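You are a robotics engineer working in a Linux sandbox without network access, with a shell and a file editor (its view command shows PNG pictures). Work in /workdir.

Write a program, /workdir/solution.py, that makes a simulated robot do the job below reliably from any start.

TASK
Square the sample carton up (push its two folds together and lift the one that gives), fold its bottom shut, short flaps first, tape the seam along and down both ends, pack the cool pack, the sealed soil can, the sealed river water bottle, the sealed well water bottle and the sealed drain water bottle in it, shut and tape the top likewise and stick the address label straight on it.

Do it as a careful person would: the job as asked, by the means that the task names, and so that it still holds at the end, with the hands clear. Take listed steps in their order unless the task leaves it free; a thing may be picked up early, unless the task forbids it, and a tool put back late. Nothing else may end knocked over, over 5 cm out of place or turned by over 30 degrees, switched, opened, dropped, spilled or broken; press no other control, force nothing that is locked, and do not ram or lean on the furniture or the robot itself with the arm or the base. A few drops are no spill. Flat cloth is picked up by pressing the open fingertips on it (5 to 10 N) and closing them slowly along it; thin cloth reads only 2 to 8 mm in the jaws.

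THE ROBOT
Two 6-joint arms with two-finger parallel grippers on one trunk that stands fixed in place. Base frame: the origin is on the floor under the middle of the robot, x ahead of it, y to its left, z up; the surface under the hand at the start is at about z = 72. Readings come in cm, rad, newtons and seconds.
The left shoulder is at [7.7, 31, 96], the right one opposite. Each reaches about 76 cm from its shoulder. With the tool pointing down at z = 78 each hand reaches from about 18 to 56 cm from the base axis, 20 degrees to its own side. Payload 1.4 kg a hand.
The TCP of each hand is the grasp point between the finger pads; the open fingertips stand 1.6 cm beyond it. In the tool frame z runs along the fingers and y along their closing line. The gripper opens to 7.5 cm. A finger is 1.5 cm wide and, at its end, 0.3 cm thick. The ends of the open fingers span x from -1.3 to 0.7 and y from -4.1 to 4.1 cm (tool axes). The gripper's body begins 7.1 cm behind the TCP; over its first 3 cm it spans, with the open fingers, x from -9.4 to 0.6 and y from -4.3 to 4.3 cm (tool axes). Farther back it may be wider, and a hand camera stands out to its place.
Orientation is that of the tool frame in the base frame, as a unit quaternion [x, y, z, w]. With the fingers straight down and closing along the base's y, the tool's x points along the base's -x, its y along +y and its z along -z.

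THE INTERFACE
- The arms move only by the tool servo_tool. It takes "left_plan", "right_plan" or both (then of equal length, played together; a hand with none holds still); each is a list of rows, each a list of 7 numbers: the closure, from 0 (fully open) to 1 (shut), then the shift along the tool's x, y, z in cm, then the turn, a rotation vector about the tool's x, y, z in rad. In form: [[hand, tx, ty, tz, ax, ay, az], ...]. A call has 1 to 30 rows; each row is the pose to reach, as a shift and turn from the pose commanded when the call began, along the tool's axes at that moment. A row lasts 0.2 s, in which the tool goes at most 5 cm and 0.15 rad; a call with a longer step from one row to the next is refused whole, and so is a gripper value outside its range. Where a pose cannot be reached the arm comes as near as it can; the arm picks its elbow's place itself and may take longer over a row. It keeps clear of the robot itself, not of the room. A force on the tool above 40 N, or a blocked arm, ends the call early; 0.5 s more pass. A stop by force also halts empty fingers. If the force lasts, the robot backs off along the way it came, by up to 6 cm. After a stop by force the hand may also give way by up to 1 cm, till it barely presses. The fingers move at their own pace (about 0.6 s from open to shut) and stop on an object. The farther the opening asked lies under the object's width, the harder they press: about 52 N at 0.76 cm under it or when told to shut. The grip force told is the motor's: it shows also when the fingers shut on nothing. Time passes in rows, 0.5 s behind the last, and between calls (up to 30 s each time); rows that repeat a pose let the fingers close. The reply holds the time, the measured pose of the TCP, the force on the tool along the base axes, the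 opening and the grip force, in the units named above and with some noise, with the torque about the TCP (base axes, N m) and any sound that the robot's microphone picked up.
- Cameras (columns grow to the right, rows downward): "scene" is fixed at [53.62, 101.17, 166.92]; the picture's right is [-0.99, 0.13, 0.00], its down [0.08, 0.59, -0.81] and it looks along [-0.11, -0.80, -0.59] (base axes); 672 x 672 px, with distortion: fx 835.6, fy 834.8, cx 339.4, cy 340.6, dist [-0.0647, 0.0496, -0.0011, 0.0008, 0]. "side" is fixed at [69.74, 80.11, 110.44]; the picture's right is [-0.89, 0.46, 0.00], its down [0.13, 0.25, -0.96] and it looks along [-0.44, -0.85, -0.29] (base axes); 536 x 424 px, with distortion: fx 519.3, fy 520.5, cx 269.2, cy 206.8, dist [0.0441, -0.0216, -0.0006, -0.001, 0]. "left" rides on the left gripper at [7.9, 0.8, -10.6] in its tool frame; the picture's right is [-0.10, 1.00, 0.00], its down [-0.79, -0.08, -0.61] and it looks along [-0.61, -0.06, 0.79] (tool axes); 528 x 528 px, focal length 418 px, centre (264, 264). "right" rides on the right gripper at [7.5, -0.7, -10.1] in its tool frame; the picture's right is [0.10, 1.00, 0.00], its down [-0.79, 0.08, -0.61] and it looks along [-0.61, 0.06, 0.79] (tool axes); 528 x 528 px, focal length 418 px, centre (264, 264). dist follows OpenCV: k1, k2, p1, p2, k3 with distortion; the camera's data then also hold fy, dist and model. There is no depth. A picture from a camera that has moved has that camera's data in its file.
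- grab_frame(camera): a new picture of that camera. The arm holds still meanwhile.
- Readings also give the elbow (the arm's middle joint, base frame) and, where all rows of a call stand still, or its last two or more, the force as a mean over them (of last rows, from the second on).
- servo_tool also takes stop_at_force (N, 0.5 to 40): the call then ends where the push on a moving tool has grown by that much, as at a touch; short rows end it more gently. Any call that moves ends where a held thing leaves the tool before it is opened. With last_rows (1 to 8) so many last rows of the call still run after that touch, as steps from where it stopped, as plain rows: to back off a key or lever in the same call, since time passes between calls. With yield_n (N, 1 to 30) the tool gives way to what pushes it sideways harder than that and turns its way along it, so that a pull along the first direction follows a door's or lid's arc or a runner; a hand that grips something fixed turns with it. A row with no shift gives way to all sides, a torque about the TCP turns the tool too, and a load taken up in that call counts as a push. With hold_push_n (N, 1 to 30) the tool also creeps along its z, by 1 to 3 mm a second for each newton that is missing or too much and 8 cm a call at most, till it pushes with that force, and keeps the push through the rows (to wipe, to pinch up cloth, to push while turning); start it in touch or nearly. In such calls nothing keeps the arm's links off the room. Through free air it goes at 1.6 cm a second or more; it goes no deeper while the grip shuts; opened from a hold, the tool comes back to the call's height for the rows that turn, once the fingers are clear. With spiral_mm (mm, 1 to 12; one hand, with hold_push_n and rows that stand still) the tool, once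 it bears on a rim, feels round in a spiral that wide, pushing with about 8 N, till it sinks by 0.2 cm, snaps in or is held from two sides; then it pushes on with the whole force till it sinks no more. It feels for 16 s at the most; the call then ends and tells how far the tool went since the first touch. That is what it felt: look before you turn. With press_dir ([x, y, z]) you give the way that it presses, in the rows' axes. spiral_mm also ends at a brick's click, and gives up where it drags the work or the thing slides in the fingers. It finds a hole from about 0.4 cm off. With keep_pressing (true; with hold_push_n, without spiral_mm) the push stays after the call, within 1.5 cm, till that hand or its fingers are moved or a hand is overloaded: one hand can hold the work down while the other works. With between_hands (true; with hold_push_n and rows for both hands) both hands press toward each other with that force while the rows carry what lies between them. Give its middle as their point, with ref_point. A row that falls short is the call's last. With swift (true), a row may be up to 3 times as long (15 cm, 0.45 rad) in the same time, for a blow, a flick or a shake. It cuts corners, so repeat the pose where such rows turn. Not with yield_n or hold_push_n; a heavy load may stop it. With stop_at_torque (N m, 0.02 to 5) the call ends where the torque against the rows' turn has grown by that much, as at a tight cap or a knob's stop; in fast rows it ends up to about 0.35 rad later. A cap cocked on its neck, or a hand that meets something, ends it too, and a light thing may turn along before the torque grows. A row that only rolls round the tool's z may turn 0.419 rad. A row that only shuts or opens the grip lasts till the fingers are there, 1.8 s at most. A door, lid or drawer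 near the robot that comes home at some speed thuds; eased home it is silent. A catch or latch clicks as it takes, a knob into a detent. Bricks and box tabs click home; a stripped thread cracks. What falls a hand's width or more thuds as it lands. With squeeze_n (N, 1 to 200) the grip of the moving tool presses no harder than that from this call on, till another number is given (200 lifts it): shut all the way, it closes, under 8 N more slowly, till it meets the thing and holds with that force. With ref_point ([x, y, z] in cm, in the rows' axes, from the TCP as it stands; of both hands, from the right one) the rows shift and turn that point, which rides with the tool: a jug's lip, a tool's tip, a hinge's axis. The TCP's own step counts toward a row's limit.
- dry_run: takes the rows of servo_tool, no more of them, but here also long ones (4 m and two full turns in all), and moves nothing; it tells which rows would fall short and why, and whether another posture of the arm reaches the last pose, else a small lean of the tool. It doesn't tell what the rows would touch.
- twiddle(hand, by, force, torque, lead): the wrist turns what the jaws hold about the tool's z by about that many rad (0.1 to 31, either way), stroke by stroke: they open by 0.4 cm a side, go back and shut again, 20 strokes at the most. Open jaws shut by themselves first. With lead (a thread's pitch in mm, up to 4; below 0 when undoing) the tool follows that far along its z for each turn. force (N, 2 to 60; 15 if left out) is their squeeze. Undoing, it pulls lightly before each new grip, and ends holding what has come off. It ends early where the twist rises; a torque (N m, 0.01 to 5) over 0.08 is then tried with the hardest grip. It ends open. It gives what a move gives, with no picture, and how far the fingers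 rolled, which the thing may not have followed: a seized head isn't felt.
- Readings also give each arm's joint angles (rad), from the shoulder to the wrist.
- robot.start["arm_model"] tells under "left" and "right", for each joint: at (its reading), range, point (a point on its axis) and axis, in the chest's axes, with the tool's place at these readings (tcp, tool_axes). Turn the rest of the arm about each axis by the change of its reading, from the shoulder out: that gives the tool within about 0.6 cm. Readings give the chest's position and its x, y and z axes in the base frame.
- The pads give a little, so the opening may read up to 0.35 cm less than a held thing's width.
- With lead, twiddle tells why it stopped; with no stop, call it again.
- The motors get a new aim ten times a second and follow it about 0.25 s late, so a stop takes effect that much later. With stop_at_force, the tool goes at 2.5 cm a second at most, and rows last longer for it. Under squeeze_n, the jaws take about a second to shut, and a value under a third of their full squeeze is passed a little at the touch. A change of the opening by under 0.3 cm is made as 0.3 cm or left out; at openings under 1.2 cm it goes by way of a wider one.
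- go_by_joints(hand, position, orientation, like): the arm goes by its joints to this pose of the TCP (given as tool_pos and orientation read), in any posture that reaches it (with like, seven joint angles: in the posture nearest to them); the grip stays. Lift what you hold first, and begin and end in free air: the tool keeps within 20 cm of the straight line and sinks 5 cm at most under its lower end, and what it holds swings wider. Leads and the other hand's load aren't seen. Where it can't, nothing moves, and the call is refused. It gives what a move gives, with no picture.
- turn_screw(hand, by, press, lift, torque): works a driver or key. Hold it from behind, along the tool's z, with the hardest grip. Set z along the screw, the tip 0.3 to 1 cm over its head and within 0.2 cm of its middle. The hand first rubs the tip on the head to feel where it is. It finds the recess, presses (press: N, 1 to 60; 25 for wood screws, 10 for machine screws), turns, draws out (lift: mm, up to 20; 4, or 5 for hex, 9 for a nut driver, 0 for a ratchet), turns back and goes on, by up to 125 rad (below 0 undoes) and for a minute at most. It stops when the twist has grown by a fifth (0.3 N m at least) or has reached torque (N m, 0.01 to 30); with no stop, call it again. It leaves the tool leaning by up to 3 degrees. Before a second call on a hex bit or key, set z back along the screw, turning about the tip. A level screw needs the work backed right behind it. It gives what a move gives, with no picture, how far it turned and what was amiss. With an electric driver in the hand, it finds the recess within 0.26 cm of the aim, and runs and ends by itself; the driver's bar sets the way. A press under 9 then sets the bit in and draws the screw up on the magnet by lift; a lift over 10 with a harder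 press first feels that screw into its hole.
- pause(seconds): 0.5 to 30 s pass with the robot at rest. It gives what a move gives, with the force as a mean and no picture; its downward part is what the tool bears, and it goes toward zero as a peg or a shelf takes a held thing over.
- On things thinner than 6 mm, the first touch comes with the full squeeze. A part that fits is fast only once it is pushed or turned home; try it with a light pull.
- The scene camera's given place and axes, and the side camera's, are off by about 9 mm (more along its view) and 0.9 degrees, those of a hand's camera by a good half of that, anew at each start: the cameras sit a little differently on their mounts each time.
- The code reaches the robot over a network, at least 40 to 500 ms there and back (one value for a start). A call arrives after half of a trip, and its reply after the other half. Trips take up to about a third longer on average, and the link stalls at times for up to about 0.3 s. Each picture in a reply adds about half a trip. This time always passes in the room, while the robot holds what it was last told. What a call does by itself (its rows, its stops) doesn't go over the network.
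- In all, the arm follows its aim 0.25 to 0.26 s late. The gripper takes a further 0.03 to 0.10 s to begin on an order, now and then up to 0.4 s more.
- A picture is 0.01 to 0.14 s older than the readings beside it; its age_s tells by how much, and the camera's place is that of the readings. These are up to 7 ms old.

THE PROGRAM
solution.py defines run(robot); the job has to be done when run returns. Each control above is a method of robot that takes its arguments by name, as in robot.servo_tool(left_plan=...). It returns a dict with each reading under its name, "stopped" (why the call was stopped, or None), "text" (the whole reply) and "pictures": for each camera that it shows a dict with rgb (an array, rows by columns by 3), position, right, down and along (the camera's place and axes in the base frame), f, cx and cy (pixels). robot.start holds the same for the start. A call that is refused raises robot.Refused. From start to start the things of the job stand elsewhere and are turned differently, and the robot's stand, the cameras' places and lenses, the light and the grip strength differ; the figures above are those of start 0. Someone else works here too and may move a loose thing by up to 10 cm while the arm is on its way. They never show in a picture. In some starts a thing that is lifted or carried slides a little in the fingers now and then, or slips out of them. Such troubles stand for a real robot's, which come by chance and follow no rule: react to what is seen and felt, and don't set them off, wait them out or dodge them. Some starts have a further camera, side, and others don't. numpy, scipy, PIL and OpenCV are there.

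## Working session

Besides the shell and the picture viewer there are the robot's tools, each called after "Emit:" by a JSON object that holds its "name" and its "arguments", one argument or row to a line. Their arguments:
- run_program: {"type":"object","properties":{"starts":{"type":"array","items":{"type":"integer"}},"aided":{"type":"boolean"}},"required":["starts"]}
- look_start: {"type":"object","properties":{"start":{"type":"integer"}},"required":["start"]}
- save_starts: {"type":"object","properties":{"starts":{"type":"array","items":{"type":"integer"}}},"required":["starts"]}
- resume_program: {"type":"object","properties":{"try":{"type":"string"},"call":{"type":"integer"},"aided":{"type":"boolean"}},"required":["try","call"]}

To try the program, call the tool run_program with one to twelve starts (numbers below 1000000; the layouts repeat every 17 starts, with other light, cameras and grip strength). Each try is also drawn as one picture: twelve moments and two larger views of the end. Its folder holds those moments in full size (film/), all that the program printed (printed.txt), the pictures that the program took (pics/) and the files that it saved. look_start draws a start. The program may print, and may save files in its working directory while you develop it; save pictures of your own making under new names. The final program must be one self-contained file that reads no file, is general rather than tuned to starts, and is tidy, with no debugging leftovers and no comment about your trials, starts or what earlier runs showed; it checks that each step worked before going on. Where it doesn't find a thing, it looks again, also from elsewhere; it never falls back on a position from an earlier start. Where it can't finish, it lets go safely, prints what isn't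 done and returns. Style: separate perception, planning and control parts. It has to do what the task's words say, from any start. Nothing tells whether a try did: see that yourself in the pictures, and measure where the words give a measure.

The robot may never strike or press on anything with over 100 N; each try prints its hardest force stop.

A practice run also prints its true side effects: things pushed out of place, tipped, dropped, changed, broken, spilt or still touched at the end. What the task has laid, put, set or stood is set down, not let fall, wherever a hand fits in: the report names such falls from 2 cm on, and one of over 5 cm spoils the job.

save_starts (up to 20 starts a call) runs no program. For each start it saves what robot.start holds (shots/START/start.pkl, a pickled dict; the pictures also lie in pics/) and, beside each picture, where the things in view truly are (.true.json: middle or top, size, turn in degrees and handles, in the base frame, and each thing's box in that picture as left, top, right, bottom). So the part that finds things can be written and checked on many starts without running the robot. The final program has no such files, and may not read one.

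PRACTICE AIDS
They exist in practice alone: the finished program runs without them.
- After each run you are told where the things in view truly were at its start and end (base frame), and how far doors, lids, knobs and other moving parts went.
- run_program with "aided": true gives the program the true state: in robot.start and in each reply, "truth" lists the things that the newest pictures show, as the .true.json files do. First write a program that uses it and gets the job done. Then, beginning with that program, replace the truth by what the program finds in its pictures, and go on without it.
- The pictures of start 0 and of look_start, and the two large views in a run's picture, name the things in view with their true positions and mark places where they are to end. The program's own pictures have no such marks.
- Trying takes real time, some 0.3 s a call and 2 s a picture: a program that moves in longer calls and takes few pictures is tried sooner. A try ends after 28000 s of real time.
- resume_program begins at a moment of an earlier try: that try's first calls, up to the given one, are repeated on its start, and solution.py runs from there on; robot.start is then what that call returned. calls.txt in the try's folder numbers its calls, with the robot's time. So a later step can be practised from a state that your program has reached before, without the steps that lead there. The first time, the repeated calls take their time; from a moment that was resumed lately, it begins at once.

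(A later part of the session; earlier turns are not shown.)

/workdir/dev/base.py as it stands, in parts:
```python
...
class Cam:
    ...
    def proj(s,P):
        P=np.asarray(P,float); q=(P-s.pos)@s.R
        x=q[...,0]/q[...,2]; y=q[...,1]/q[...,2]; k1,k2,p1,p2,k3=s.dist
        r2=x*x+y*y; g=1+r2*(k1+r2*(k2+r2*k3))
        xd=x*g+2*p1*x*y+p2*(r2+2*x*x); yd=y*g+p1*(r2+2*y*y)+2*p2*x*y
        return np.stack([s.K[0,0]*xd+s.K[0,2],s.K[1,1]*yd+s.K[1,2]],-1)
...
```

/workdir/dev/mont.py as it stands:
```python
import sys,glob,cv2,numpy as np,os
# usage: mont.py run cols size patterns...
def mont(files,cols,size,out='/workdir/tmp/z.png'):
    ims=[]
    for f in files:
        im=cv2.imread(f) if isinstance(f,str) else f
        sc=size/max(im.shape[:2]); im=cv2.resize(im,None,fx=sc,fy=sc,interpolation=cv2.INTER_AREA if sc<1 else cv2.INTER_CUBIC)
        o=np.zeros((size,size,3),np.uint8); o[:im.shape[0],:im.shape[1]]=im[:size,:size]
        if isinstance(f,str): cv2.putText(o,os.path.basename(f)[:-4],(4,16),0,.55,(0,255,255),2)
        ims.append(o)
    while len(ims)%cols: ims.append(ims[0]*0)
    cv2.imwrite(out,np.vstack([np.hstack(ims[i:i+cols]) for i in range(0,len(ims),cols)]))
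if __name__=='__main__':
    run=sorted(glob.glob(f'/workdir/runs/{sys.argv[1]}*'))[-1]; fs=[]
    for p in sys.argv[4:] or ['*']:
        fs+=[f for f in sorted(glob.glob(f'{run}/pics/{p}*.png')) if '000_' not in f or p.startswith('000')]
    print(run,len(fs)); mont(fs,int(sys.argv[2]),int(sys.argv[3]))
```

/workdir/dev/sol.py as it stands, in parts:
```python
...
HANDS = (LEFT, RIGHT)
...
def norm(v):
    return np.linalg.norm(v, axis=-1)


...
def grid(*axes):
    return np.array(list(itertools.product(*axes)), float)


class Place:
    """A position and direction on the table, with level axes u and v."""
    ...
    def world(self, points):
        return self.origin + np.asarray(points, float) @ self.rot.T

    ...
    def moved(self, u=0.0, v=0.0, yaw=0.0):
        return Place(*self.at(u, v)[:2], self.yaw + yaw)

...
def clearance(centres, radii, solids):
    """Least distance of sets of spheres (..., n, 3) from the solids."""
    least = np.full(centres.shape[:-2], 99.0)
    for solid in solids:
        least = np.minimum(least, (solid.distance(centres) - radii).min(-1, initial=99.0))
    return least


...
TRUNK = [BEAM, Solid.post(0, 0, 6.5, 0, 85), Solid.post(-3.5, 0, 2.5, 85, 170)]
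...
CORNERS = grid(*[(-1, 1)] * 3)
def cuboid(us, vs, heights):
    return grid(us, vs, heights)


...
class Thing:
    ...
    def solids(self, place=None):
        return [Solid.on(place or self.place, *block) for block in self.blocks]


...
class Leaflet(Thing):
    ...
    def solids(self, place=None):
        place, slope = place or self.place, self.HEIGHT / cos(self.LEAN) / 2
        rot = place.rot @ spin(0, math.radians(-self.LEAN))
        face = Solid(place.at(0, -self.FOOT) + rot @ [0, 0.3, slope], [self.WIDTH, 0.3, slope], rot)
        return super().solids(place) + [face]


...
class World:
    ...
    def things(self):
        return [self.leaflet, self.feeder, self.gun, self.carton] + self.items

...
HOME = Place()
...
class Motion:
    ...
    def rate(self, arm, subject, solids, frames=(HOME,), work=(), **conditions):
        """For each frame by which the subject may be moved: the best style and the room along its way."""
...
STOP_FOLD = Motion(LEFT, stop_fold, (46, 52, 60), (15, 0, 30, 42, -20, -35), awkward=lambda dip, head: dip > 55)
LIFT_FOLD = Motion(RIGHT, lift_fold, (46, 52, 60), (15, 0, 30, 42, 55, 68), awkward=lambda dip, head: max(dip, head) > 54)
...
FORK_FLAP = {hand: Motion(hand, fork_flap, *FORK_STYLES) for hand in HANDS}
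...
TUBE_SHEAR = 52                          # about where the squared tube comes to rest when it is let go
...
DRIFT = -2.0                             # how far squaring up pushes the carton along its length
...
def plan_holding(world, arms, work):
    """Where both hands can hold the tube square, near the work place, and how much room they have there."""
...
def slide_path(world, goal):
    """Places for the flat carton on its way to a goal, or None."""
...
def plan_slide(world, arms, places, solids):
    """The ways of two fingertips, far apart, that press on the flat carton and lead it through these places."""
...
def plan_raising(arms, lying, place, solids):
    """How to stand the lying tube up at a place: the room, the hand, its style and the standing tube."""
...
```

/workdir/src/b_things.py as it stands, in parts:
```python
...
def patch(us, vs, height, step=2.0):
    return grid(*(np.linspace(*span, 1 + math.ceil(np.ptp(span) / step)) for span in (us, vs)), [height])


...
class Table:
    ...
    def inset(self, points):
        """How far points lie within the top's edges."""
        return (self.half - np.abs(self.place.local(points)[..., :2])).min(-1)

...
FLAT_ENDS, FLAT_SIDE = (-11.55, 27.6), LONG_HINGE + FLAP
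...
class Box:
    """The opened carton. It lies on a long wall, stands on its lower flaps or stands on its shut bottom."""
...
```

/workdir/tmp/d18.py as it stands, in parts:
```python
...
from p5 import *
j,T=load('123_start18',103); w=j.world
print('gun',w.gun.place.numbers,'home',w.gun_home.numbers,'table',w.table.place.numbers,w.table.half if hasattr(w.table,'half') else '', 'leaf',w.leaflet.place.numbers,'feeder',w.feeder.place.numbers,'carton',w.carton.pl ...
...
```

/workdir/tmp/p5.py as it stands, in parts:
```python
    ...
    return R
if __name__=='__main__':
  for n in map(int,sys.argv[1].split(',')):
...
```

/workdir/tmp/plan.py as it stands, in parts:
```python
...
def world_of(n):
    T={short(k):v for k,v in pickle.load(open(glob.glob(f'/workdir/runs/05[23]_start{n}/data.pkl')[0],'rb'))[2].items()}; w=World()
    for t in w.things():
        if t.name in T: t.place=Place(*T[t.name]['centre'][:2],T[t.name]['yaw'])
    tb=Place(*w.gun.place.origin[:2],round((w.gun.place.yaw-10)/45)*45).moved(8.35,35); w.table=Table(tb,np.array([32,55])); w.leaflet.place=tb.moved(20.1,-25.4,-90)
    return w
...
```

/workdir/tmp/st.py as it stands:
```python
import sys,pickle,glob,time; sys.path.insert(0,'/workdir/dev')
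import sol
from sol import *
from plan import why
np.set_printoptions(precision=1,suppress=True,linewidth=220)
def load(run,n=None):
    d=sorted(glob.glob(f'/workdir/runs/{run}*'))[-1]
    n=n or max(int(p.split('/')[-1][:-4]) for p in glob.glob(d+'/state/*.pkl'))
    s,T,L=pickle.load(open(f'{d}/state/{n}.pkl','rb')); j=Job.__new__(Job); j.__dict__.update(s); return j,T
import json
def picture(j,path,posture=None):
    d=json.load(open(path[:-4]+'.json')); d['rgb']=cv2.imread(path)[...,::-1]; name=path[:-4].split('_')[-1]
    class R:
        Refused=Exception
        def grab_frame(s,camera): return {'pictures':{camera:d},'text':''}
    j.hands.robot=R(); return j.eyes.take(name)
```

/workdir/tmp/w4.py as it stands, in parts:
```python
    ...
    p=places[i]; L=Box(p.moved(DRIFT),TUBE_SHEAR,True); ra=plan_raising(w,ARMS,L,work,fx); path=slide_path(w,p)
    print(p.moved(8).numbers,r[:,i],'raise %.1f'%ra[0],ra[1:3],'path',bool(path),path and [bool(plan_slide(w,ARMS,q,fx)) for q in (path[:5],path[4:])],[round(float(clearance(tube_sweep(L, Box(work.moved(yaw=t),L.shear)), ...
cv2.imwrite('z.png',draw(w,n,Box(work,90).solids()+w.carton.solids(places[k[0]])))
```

```bash
cd /workdir/tmp; cat > sq.py <<'EOF'
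from st import *
def explain(w,arms,work):
    fixtures, sheet = w.fixtures(), patch(FLAT_ENDS, (-FLAT_SIDE, FLAT_SIDE), 0.6, 3.0)
    tips = np.array([[FLAT_ENDS[0] - 3, 0, 0], [FLAT_ENDS[1] + 3, 0, 0], [0, FLAT_SIDE, 0]])
    places = [w.carton.place] + [Place(*numbers).moved(-8) for numbers in grid(np.arange(28, 54, 1.5), np.arange(-32, 16, 2), np.arange(-135, -44, 6))]
    for name,f in (('tips',lambda p:w.table.inset(p.world(tips)).min()>2),('over',lambda p:w.table.inset(p.world(sheet)).min()>-6),('beam',lambda p:p.world(sheet)[:,0].min()>16.7),('fix',lambda p:clearance(p.world(sheet),0.,fixtures)>1)):
        places=[p for p in places if f(p)]; print(name,len(places),end='; ')
    r=[m.rate(arms[m.hand],HOME,fixtures,places) for m in (STOP_FOLD,LIFT_FOLD)]
    fk=[FORK_FLAP[h].rate(arms[h],Box(HOME.moved(DRIFT),TUBE_SHEAR,True),fixtures,places)[1] for h in HANDS]
    room=np.min([r[0][1],r[1][1],np.max(fk,0)],0); print((room>.3).sum())
    H,_=plan_holding(w,arms,work)
    for i in np.argsort(-room)[:10]:
        p=places[i]; lying=Box(p.moved(DRIFT),TUBE_SHEAR,True); ra=plan_raising(arms,lying,H,fixtures); path=slide_path(w,p)
        print(p.moved(8).numbers,'stop %.1f lift %.1f fork %.1f %.1f'%(r[0][1][i],r[1][1][i],fk[0][i],fk[1][i]),r[0][0][i],r[1][0][i],'raise %.1f'%ra[0],'path',bool(path),path and [bool(plan_slide(w,arms,q,fixtures)) for q in (path[:5],path[4:])])
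if __name__=='__main__':
    j,T=load('123_start18',103); explain(j.world,j.arms,Place(42,-16,-60))
    print({k:v['centre'] for k,v in T.items() if 'leaf' in k or 'label' in k or 'feed' in k})
EOF
python3 sq.py; grep -n "class Leaflet" -A22 ../src/b_things.py; grep -n "class Table" -A28 ../src/b_things.py
```

```text
tips 4419; over 4299; beam 3030; fix 21; 0
[ 40. -16. -51.] stop -0.4 lift -0.7 fork -9.1 3.3 (52, 42) (60, 68) raise 1.4 path True [True, True]
[ 40. -14. -45.] stop -0.4 lift -0.7 fork -11.4 3.1 (60, 30) (60, 68) raise 1.4 path True [True, True]
[ 40. -16. -45.] stop -1.1 lift -0.9 fork -15.2 3.1 (60, 30) (60, 68) raise 1.4 path True [True, True]
[ 41.5 -16.  -45. ] stop -0.4 lift -1.3 fork -15.5 3.8 (46, 30) (60, 68) raise 1.4 path True [True, True]
[ 40. -18. -45.] stop -1.7 lift -1.6 fork -19.1 3.3 (60, 30) (60, 68) raise 1.4 path False None
[ 41.5 -18.  -51. ] stop 0.8 lift -2.5 fork -13.1 3.2 (46, -35) (60, 68) raise 1.4 path False None
[ 41.5 -18.  -45. ] stop -1.0 lift -2.6 fork -19.3 3.9 (46, 30) (60, 55) raise 1.4 path False None
[ 43. -20. -45.] stop 0.5 lift -3.1 fork -20.3 3.4 (60, -35) (60, 68) raise 1.4 path False None
[ 43. -20. -51.] stop 1.5 lift -3.4 fork -17.2 4.7 (52, -35) (60, 55) raise 1.4 path False None
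[ 41.5 -20.  -45. ] stop -1.0 lift -3.7 fork -21.0 3.5 (60, -35) (60, 55) raise 1.4 path False None
{'address label': [50.0, 6.5, 79.5], 'leaflet': [28.6, -58.8, 85.3], 'label feeder': [51.5, 4.3, 75.7]}
98:class Leaflet(Thing):
99-    """The instruction card; it faces along -v and leans back."""
100-
101-    WIDTH, FOOT, HEIGHT, LEAN = 21.0, 9.65, 26.5, 30
102-
103-    def __init__(self):
104-        def face(us, height):
105-            v = height * sin(self.LEAN) / cos(self.LEAN) - self.FOOT
106-            return patch(us, (v, v), height, 4.0)
107-
108-        across = -self.WIDTH, self.WIDTH
109-        pattern = [(face((-19, 19), height), {PALE, CARD, PLAIN}) for height in (2.0, 10.0, 20.0)] + [
110-            (patch((-19, 19), (-11.5, -11.5), 0.0, 4.0), {TABLE}),
111-            (np.vstack([patch((u, u), (-10, 2), 0.0, 3.0) for u in (-23, 23)]), {TABLE})]
112-        pieces = [np.vstack([face(across, height)[[0, -1]] for height in (0, self.HEIGHT)]),
113-                  cuboid(across, (-self.FOOT, self.FOOT), (0.2,))]
114-        super().__init__('leaflet', pattern, [(pieces, {PALE, PLAIN}, {TABLE})],
115-                         [(across, (-self.FOOT, self.FOOT), (0, 0.4), 0), (across, (2, 7), (0, 19), 0)], 360)
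116-
117-    def solids(self, place=None):
118-        place, slope = place or self.place, self.HEIGHT / cos(self.LEAN) / 2
119-        rot = place.rot @ spin(0, math.radians(-self.LEAN))
120-        face = Solid(place.at(0, -self.FOOT) + rot @ [0, 0.3, slope], [self.WIDTH, 0.3, slope], rot)
80:class Table:
81-    """The table top. A wall with a sill stands behind it, and other furniture may stand at its sides."""
82-
83-    def __init__(self, place, half):
84-        self.place, self.half = place, half
85-
86-    def inset(self, points):
87-        """How far points lie within the top's edges."""
88-        return (self.half - np.abs(self.place.local(points)[..., :2])).min(-1)
89-
90-    def surroundings(self):
91-        depth, width = self.half
92-        return [Solid.on(self.place, (depth + 3, depth + 60), (-200, 200), (-70, 150)),
93-                Solid.on(self.place, (min(depth, 63 - depth) - 1, depth + 9), (-200, 200), (6, 15))] + [
94-            Solid.on(self.place, (8 - depth, depth + 3), (side * (width + 9), side * (width + 90)), (-70, 14))
95-            for side in (-1, 1)]
96-
97-
98-class Leaflet(Thing):
99-    """The instruction card; it faces along -v and leans back."""
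100-
101-    WIDTH, FOOT, HEIGHT, LEAN = 21.0, 9.65, 26.5, 30
102-
103-    def __init__(self):
104-        def face(us, height):
105-            v = height * sin(self.LEAN) / cos(self.LEAN) - self.FOOT
106-            return patch(us, (v, v), height, 4.0)
107-
108-        across = -self.WIDTH, self.WIDTH
```

```bash
cd /workdir/tmp; cat > draw.py <<'EOF'
from plan import *
def canvas(w,extra=(),S=4,title=''):
    im=np.full((140*S,100*S,3),255,np.uint8)
    def px(p): p=np.atleast_2d(p); return np.c_[(p[:,0]+15)*S,(60-p[:,1])*S].astype(np.int32)
    def poly(P,c,t=1): cv2.polylines(im,[cv2.convexHull(px(P))],True,c,t,cv2.LINE_AA)
    def solid(s,c): poly(s.centre+(CORNERS*s.half)@s.rot.T,c)
    h=w.table.half; poly(w.table.place.world(cuboid((-h[0],h[0]),(-h[1],h[1]),(0,))),(0,0,0))
    for s in TRUNK: solid(s,(120,120,120))
    for t in w.things():
        if t.place is not None:
            for s in t.solids(): solid(s,(0,140,200) if t is w.carton else (200,0,0) if t in w.items else (0,0,200))
    if w.gun_home is not None:
        for s in w.gun.solids(w.gun_home): solid(s,(200,200,255))
    for P,c in extra: poly(P,c,2)
    for y in (30,-30): cv2.circle(im,tuple(px([6,y])[0].tolist()),4,(0,0,0),-1)
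    cv2.putText(im,title,(5,20),0,.7,(0,0,0),2)
    return im
def flat_pts(F): return F.world(cuboid(FLAT_ENDS,(-FLAT_SIDE,FLAT_SIDE),(0,)))
def box_pts(W): return W.world(cuboid((-11.5,11.5),(-8,8),(0,)))
if __name__=='__main__':
    ims=[]
    for n in map(int,sys.argv[1:]):
        w=world_of(n); ims.append(canvas(w,[(box_pts(Place(43,-14,-60)),(0,160,0))],3,str(n)))
    while len(ims)%6: ims.append(ims[0]*0)
    cv2.imwrite('z.png',np.vstack([np.hstack(ims[i:i+6]) for i in range(0,len(ims),6)]))
EOF
python3 draw.py 0 1 2 3 4 5 6 7 8 9 10 11 12 13 14 15 16
```

```text
(no output)
```

View /workdir/tmp/z.png

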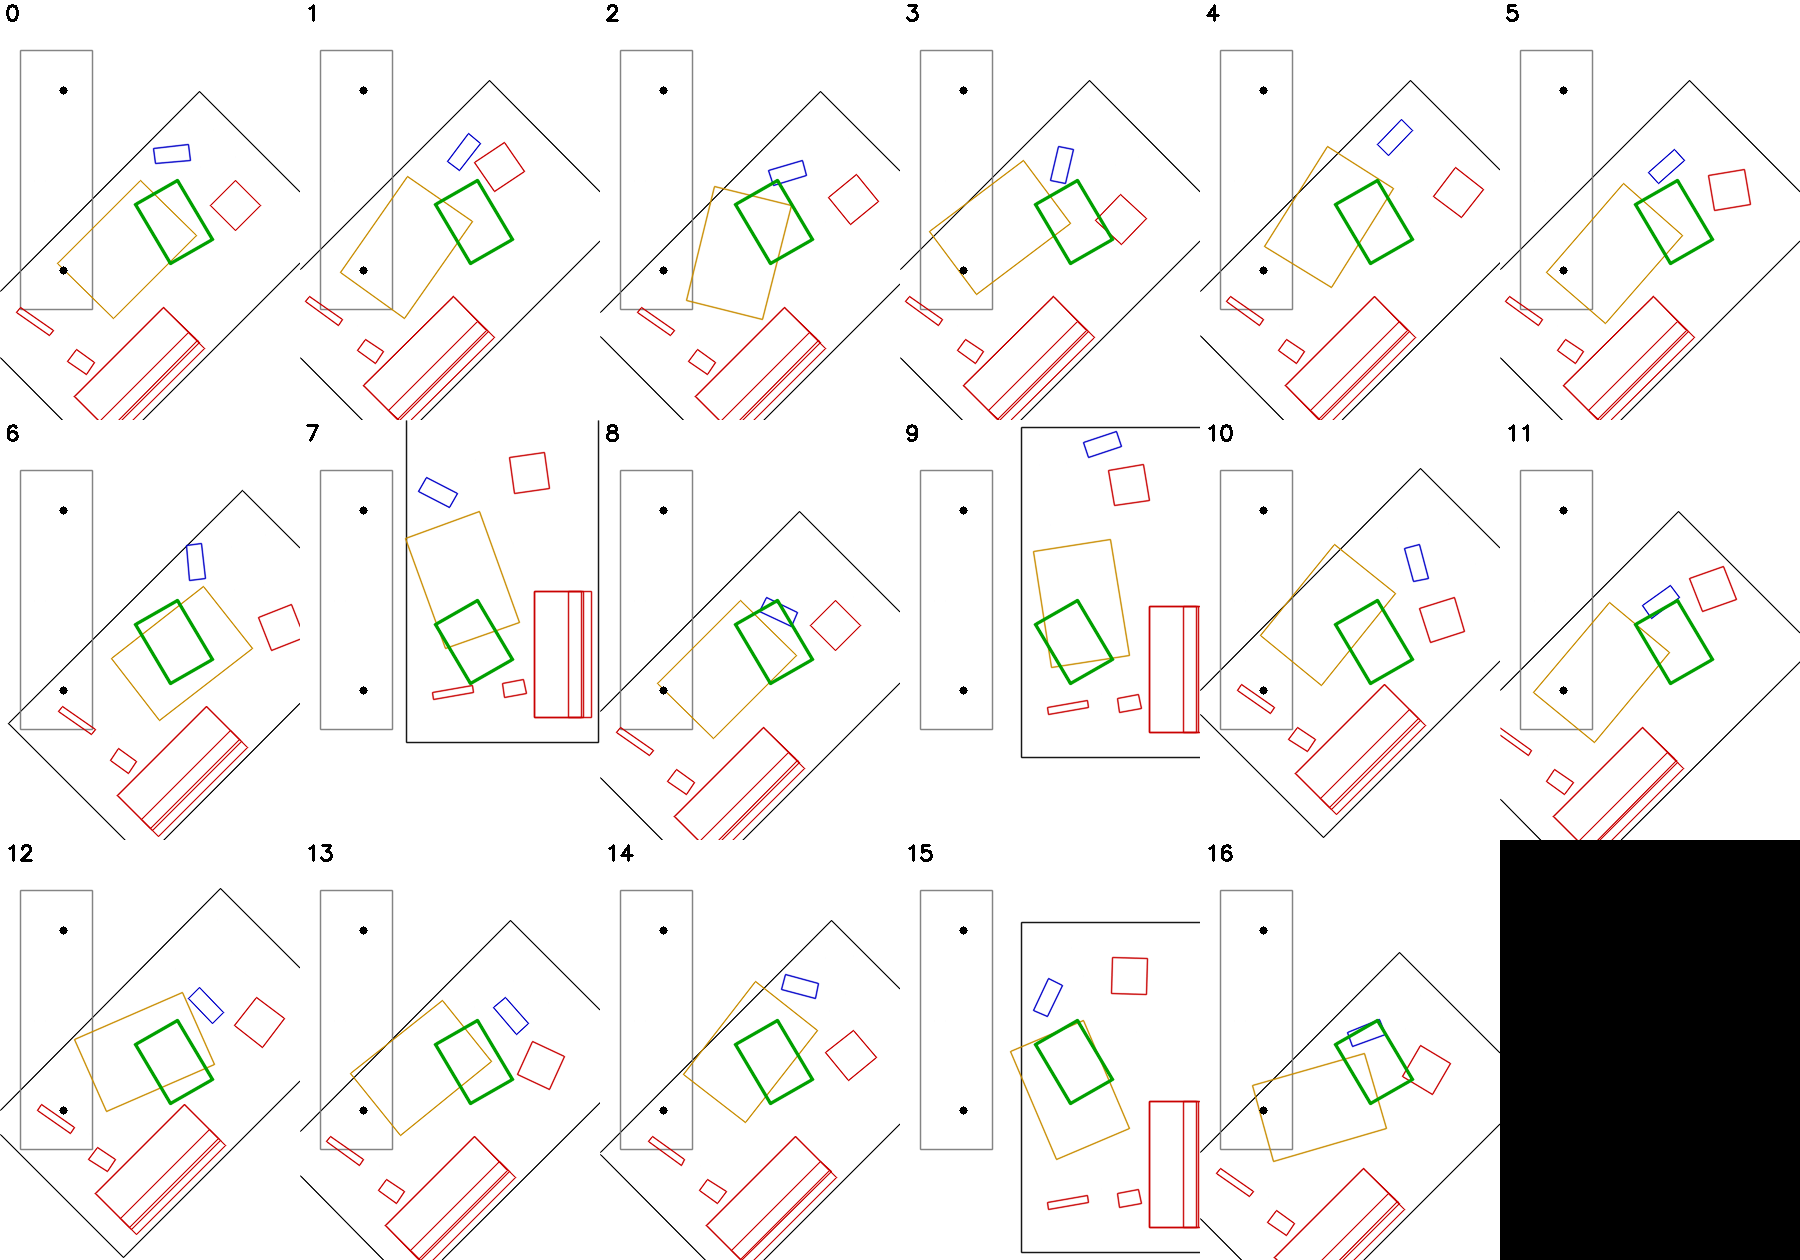

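```bash
cd /workdir; grep -n "def make_feeder" -A18 src/b_things.py; python3 - <<'EOF'
import json,glob
d=json.load(open(glob.glob('/workdir/shots/1/pics/*scene.true.json')[0]))
for t in (d if isinstance(d,list) else d.get('things',d.values())): print(t)
EOF
ls runs/105_start0/ runs/105_start0/pics | head -30; cat dev/at.py | head -30
```

```text
127:def make_feeder():
128-    """The feeder, placed by its label: the label's free end points along -v."""
129-    pattern = [(patch((-3, 3), (-5, 3), LABEL_HEIGHT), {PALE}),
130-               (patch((-3, 3), (4.7, 4.7), LABEL_HEIGHT), {BLUE, AZURE}),
131-               (np.vstack([patch((u, u), (0, 7), LABEL_HEIGHT) for u in (-4.9, 4.9)]), DULL),
132-               (patch((-3, 3), (7.2, 7.2), LABEL_HEIGHT), DULL)]
133-    outlines = [([cuboid((-3.8, 3.8), (-5.7, 5.7), (LABEL_HEIGHT,))], {PALE, BLUE, AZURE}, DULL | {TABLE})]
134-    return Thing('address label', pattern, outlines, [((-6, 6), (-3.3, 8.5), (0, 7.5), 0)], 360)
135-
136-
137-GUN_MID = 2.9                                                       # height of the lying gun's middle plane
138-ROLLER, ROLL = np.array([14.15, -5.05, 0.0]), np.array([3.3, 0.9, 0.0])
139-ROLLER_RADIUS = 1.2
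140-GUN_SPHERES = np.array(
141-    [[u, -1.7, 0, 1.9] for u in (-14, -11, -8, -5)]
142-    + [[*(ROLL + 3.2 * heading(angle) + side * Z), 2.3] for angle in range(0, 360, 45) for side in (-1, 1)]
143-    + [[u, v, side, 1.5] for u, v in (ROLLER[:2], (12.8, -3.2), (10.5, -3)) for side in (-1.6, 1.6)])
144-
145-
{'name': 'sample carton', 'centre': [25.0, -15.9, 72.2], 'size': [23.0, 10.1, 0.4], 'yaw': -125.0, 'tilt': 0, 'foot_top_z': [72.0, 72.3], 'box': [220, 311, 311, 384]}
{'name': 'cool pack', 'centre': [39.7, 9.2, 73.2], 'size': [10.8, 5.2, 2.4], 'yaw': 52.0, 'tilt': 0, 'foot_top_z': [72.0, 74.4], 'box': [309, 416, 364, 487]}
{'name': 'sample carton inside', 'top': [21.4, -13.4, 80.3], 'size': [21.8, 14.8], 'yaw': -125.0}
{'name': 'sealed soil can', 'centre': [53.3, 19.9, 73.6], 'size': [5.4, 5.4, 3.2], 'yaw': -119.0, 'tilt': 0, 'foot_top_z': [72.0, 75.2], 'box': [328, 544, 372, 594]}
{'name': 'sealed river water bottle', 'centre': [32.0, 12.6, 75.8], 'size': [3.9, 3.9, 7.6], 'yaw': 25.0, 'tilt': 0, 'foot_top_z': [72.0, 79.6], 'box': [371, 391, 399, 440]}
{'name': 'sealed well water bottle', 'centre': [35.2, -3.2, 75.8], 'size': [3.9, 3.9, 7.6], 'yaw': 62.0, 'tilt': 0, 'foot_top_z': [72.0, 79.6], 'box': [269, 360, 297, 407]}
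{'name': 'sealed drain water bottle', 'centre': [46.5, -6.7, 75.8], 'size': [3.9, 3.9, 7.6], 'yaw': 28.0, 'tilt': 0, 'foot_top_z': [72.0, 79.6], 'box': [202, 402, 233, 449]}
{'name': 'address label', 'centre': [50.0, 6.5, 79.5], 'size': [7.6, 11.4, 0.0], 'yaw': -146.0, 'tilt': 0, 'foot_top_z': [79.4, 79.6], 'box': [227, 449, 320, 504]}
{'name': 'sample carton left wall', 'centre': [27.0, -13.0, 72.8], 'moves': 'turns', 'axis': [-0.82, 0.57, 0.0], 'pivot': [22.5, -19.6, 72.9], 'now': 2.0, 'shut_open': [90.0, 0.0], 'box': [223, 294, 309, 381]}
{'name': 'sample carton left top flap', 'centre': [34.2, -18.0, 72.8], 'handles': [[36.9, -19.8, 72.8]], 'moves': 'turns', 'axis': [0.57, 0.82, -0.03], 'pivot': [30.9, -15.7, 72.8], 'now': 0.0, 'shut_open': [90.0, 0.0], 'box': [178, 311, 252, 395]}
{'name': 'sample carton front top flap', 'centre': [32.6, -21.1, 72.2], 'handles': [[35.2, -22.9, 72.2]], 'moves': 'turns', 'axis': [-0.57, -0.82, 0.0], 'pivot': [29.2, -18.8, 72.2], 'now': 0.0, 'shut_open': [90.0, 0.0], 'box': [168, 307, 249, 398]}
{'name': 'sample carton left bottom flap', 'centre': [19.8, -8.1, 72.8], 'handles': [[15.7, -8.3, 72.9]], 'moves': 'turns', 'axis': [-0.57, -0.82, 0.03], 'pivot': [23.2, -10.4, 72.8], 'now': 0.0, 'shut_open': [90.0, 0.0], 'box': [275, 282, 354, 361]}
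{'name': 'sample carton front bottom flap', 'centre': [17.5, -10.7, 72.2], 'handles': [[17.0, -5.8, 72.2]], 'moves': 'turns', 'axis': [0.57, 0.82, 0.0], 'pivot': [20.9, -13.0, 72.2], 'now': 0.0, 'shut_open': [90.0, 0.0], 'box': [278, 281, 356, 361]}
{'name': 'sample carton back wall', 'centre': [15.9, -29.1, 73.1], 'moves': 'turns', 'axis': [-0.82, 0.57, 0.0], 'pivot': [9.4, -38.5, 72.9], 'now': 178.0, 'shut_open': [90.0, 0.0], 'box': [187, 225, 278, 311]}
{'name': 'sample carton back top flap', 'centre': [23.5, -34.3, 73.1], 'handles': [[26.1, -36.1, 73.1]], 'moves': 'turns', 'axis': [0.57, 0.82, 0.0], 'pivot': [20.1, -31.9, 73.1], 'now': 0.0, 'shut_open': [90.0, 0.0], 'box': [146, 231, 221, 323]}
{'name': 'label feeder', 'centre': [51.5, 4.3, 75.7], 'size': [12.0, 11.8, 7.5], 'yaw': -146.0, 'tilt': 0, 'foot_top_z': [72.0, 79.5], 'box': [204, 437, 301, 545]}
runs/105_start0/:
calls.txt
film
film.png
free.pkl
log.txt
pics
printed.txt
sol_copy.py
solution.py
state
todo_copy.py

runs/105_start0/pics:
682_scene.json
682_scene.png
683_scene.json
683_scene.png
685_right.json
685_right.png
688_scene.json
688_scene.png
689_right.json
689_right.png
696_scene.json
696_scene.png
698_right.json
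698_right.png
700_scene.json
700_scene.png
# at.py RUN first last cols size [cams] : pictures taken between two calls, cropped about the box
import sys,glob,json,re; sys.path.insert(0,'/workdir/dev')
from mont import *; from base import load
run=sorted(glob.glob(f'/workdir/runs/{sys.argv[1]}*'))[-1]; a,b=map(int,sys.argv[2:4])
calls=[int(l.split()[0]) for l in open(run+'/calls.txt') if 'grab_frame' in l]
fs=[f for f in sorted(glob.glob(run+'/pics/*.png'),key=lambda f:int(os.path.basename(f).split('_')[0])) if '/000_' not in f]
calls=calls[len(calls)-len(fs):]; ims=[]; cams=sys.argv[6].split(',') if len(sys.argv)>6 else None
for n,f in zip(calls,fs):
    cam=f.split('_')[-1][:-4]
    if a<=n<=b and (not cams or cam in cams):
        im=cv2.imread(f)
        if len(sys.argv)>7:
            P=np.array(sys.argv[7:10],float); c=load(f[:-4]); s=int(c.K[0,0]*float(sys.argv[10])/np.linalg.norm(P-c.pos)); im=cv2.getRectSubPix(im,(2*s,2*s),tuple(map(float,c.proj(P))))
        im=cv2.resize(im,(int(sys.argv[5]),)*2,interpolation=cv2.INTER_CUBIC); cv2.putText(im,f'{n} {cam}',(4,16),0,.55,(0,255,255),2); ims.append(im)
print(len(ims)); os.system('rm -f /workdir/tmp/z.png'); mont(ims,int(sys.argv[4]),int(sys.argv[5]))
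```

```bash
cd /workdir/tmp; cat > fv.py <<'EOF'
import sys,glob,pickle; sys.path.insert(0,'/workdir/dev')
import numpy as np, cv2
from base import load
from mont import mont
ims=[]
for n in (1,3,16,0):
    import json
    d=json.load(open(glob.glob(f'/workdir/shots/{n}/pics/*scene.true.json')[0])); P=np.array([t for t in d if t['name']=='label feeder'][0]['centre'])
    for f in sorted(glob.glob(f'/workdir/shots/{n}/pics/*_s*.png')):
        c=load(f[:-4]); im=cv2.imread(f); s=int(c.K[0,0]*12/np.linalg.norm(P-c.pos)); ims.append(cv2.resize(cv2.getRectSubPix(im,(2*s,2*s),tuple(map(float,c.proj(P)))),(400,400),interpolation=cv2.INTER_CUBIC))
mont(ims[:8],4,400)
EOF
python3 fv.py; grep -l -i "feeder" ../runs/*/printed.txt | head; grep -h -i "feeder" ../runs/1*/calls.txt | head -3
```

```text
Traceback (most recent call last):
  File "/workdir/tmp/fv.py", line 8, in <module>
    d=json.load(open(glob.glob(f'/workdir/shots/{n}/pics/*scene.true.json')[0])); P=np.array([t for t in d if t['name']=='label feeder'][0]['centre'])
                                                                                                              ~^^^^^^^^
TypeError: string indices must be integers, not 'str'
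```

View /workdir/tmp/z.png

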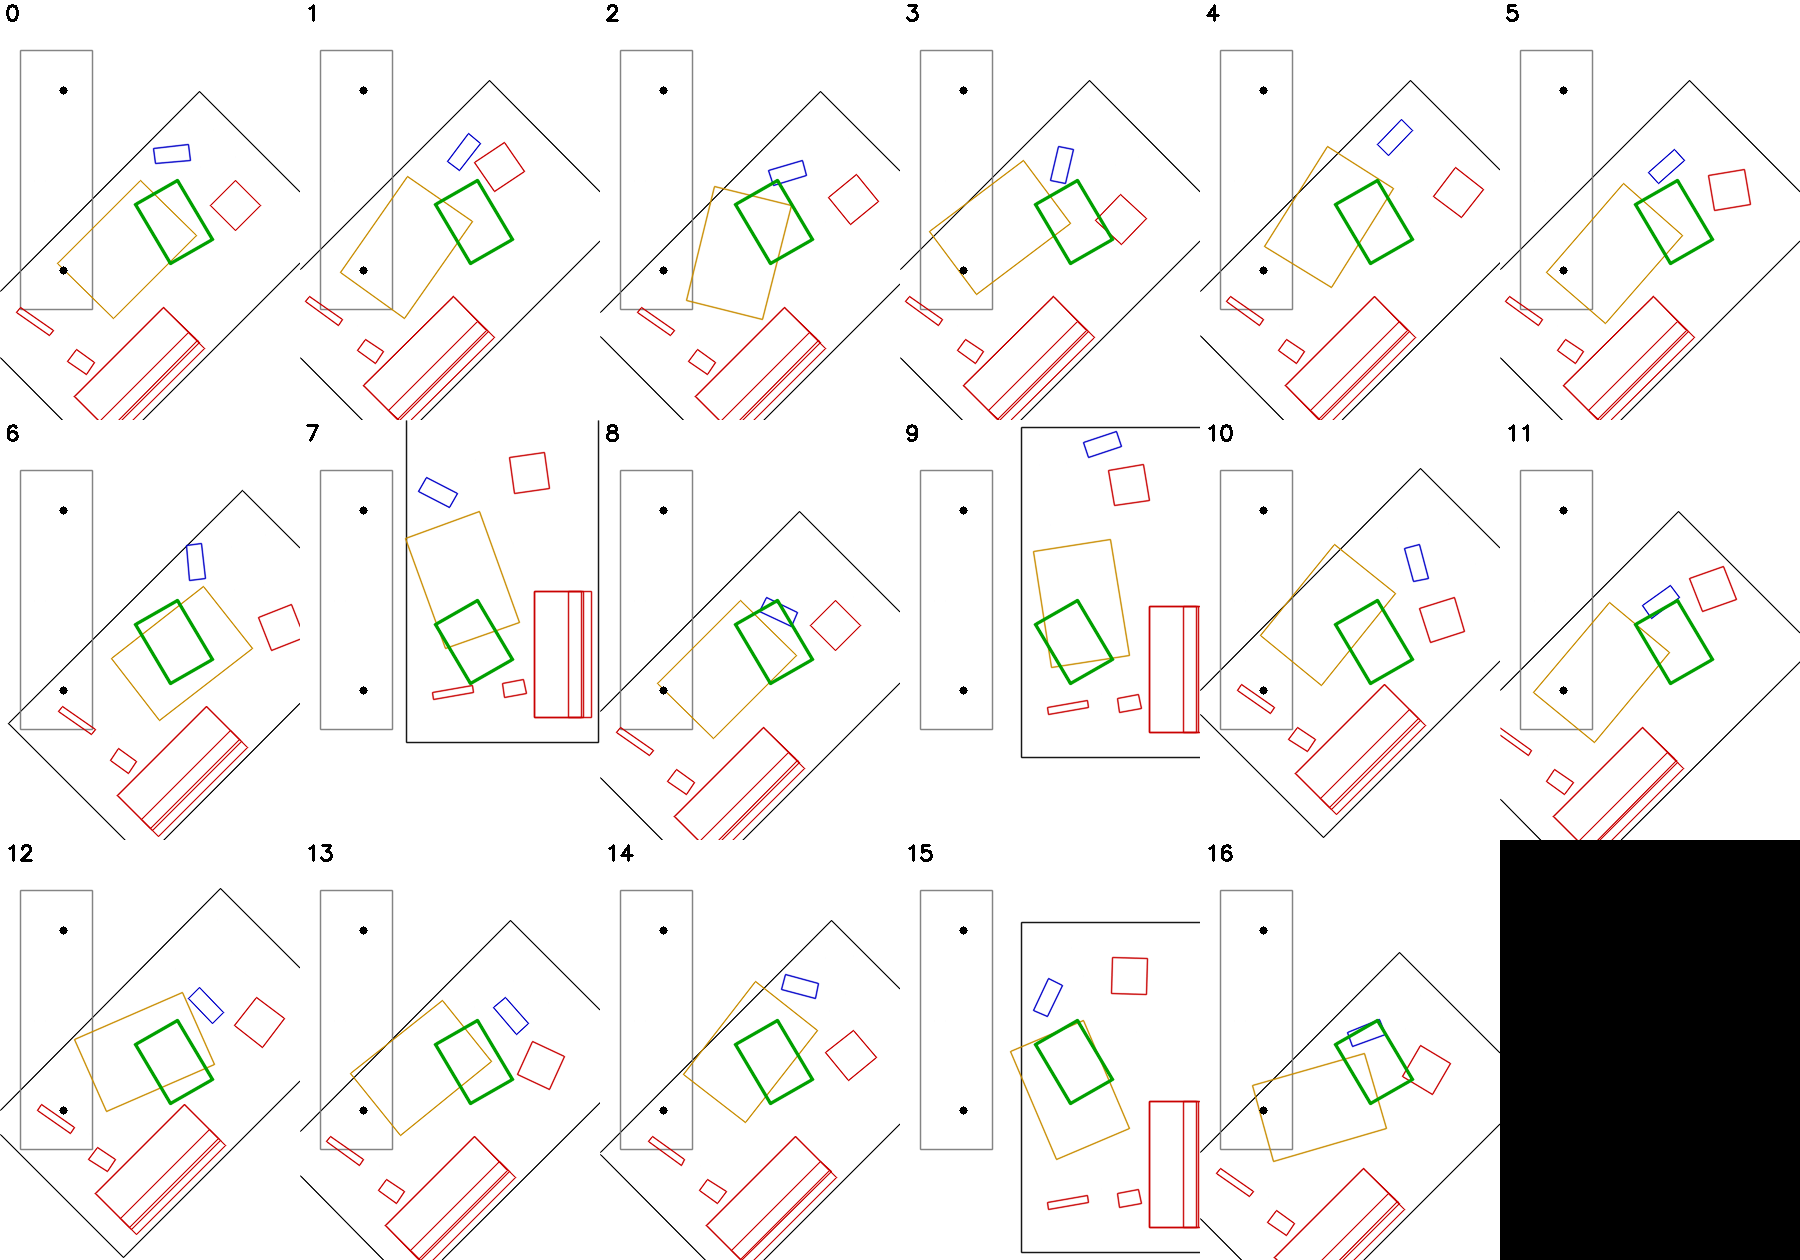

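```bash
cd /workdir/tmp; sed -i "s/P=np.array(\[t for t in d if/P=np.array([t for t in d['things'] if/" fv.py; python3 fv.py && python3 -c "
import json,glob
d=json.load(open(glob.glob('/workdir/shots/1/pics/*scene.true.json')[0])); print(d.keys()); print([t['name'] for t in d['things']])"
```

```text
Traceback (most recent call last):
  File "/workdir/tmp/fv.py", line 8, in <module>
    d=json.load(open(glob.glob(f'/workdir/shots/{n}/pics/*scene.true.json')[0])); P=np.array([t for t in d['things'] if t['name']=='label feeder'][0]['centre'])
                                                                                             ~~~~~~~~~~~~~~~~~~~~~~~~~~~~~~~~~~~~~~~~~~~~~~~~~~~~~^^^
IndexError: list index out of range
```

```bash
cd /workdir/tmp; sed -i "s/if t\['name'\]=='label feeder'\]\[0\]\['centre'\])/if t['name']=='address label'][0]['centre'])-[0,0,3]/" fv.py; python3 fv.py && echo ok
```

```text
ok
```

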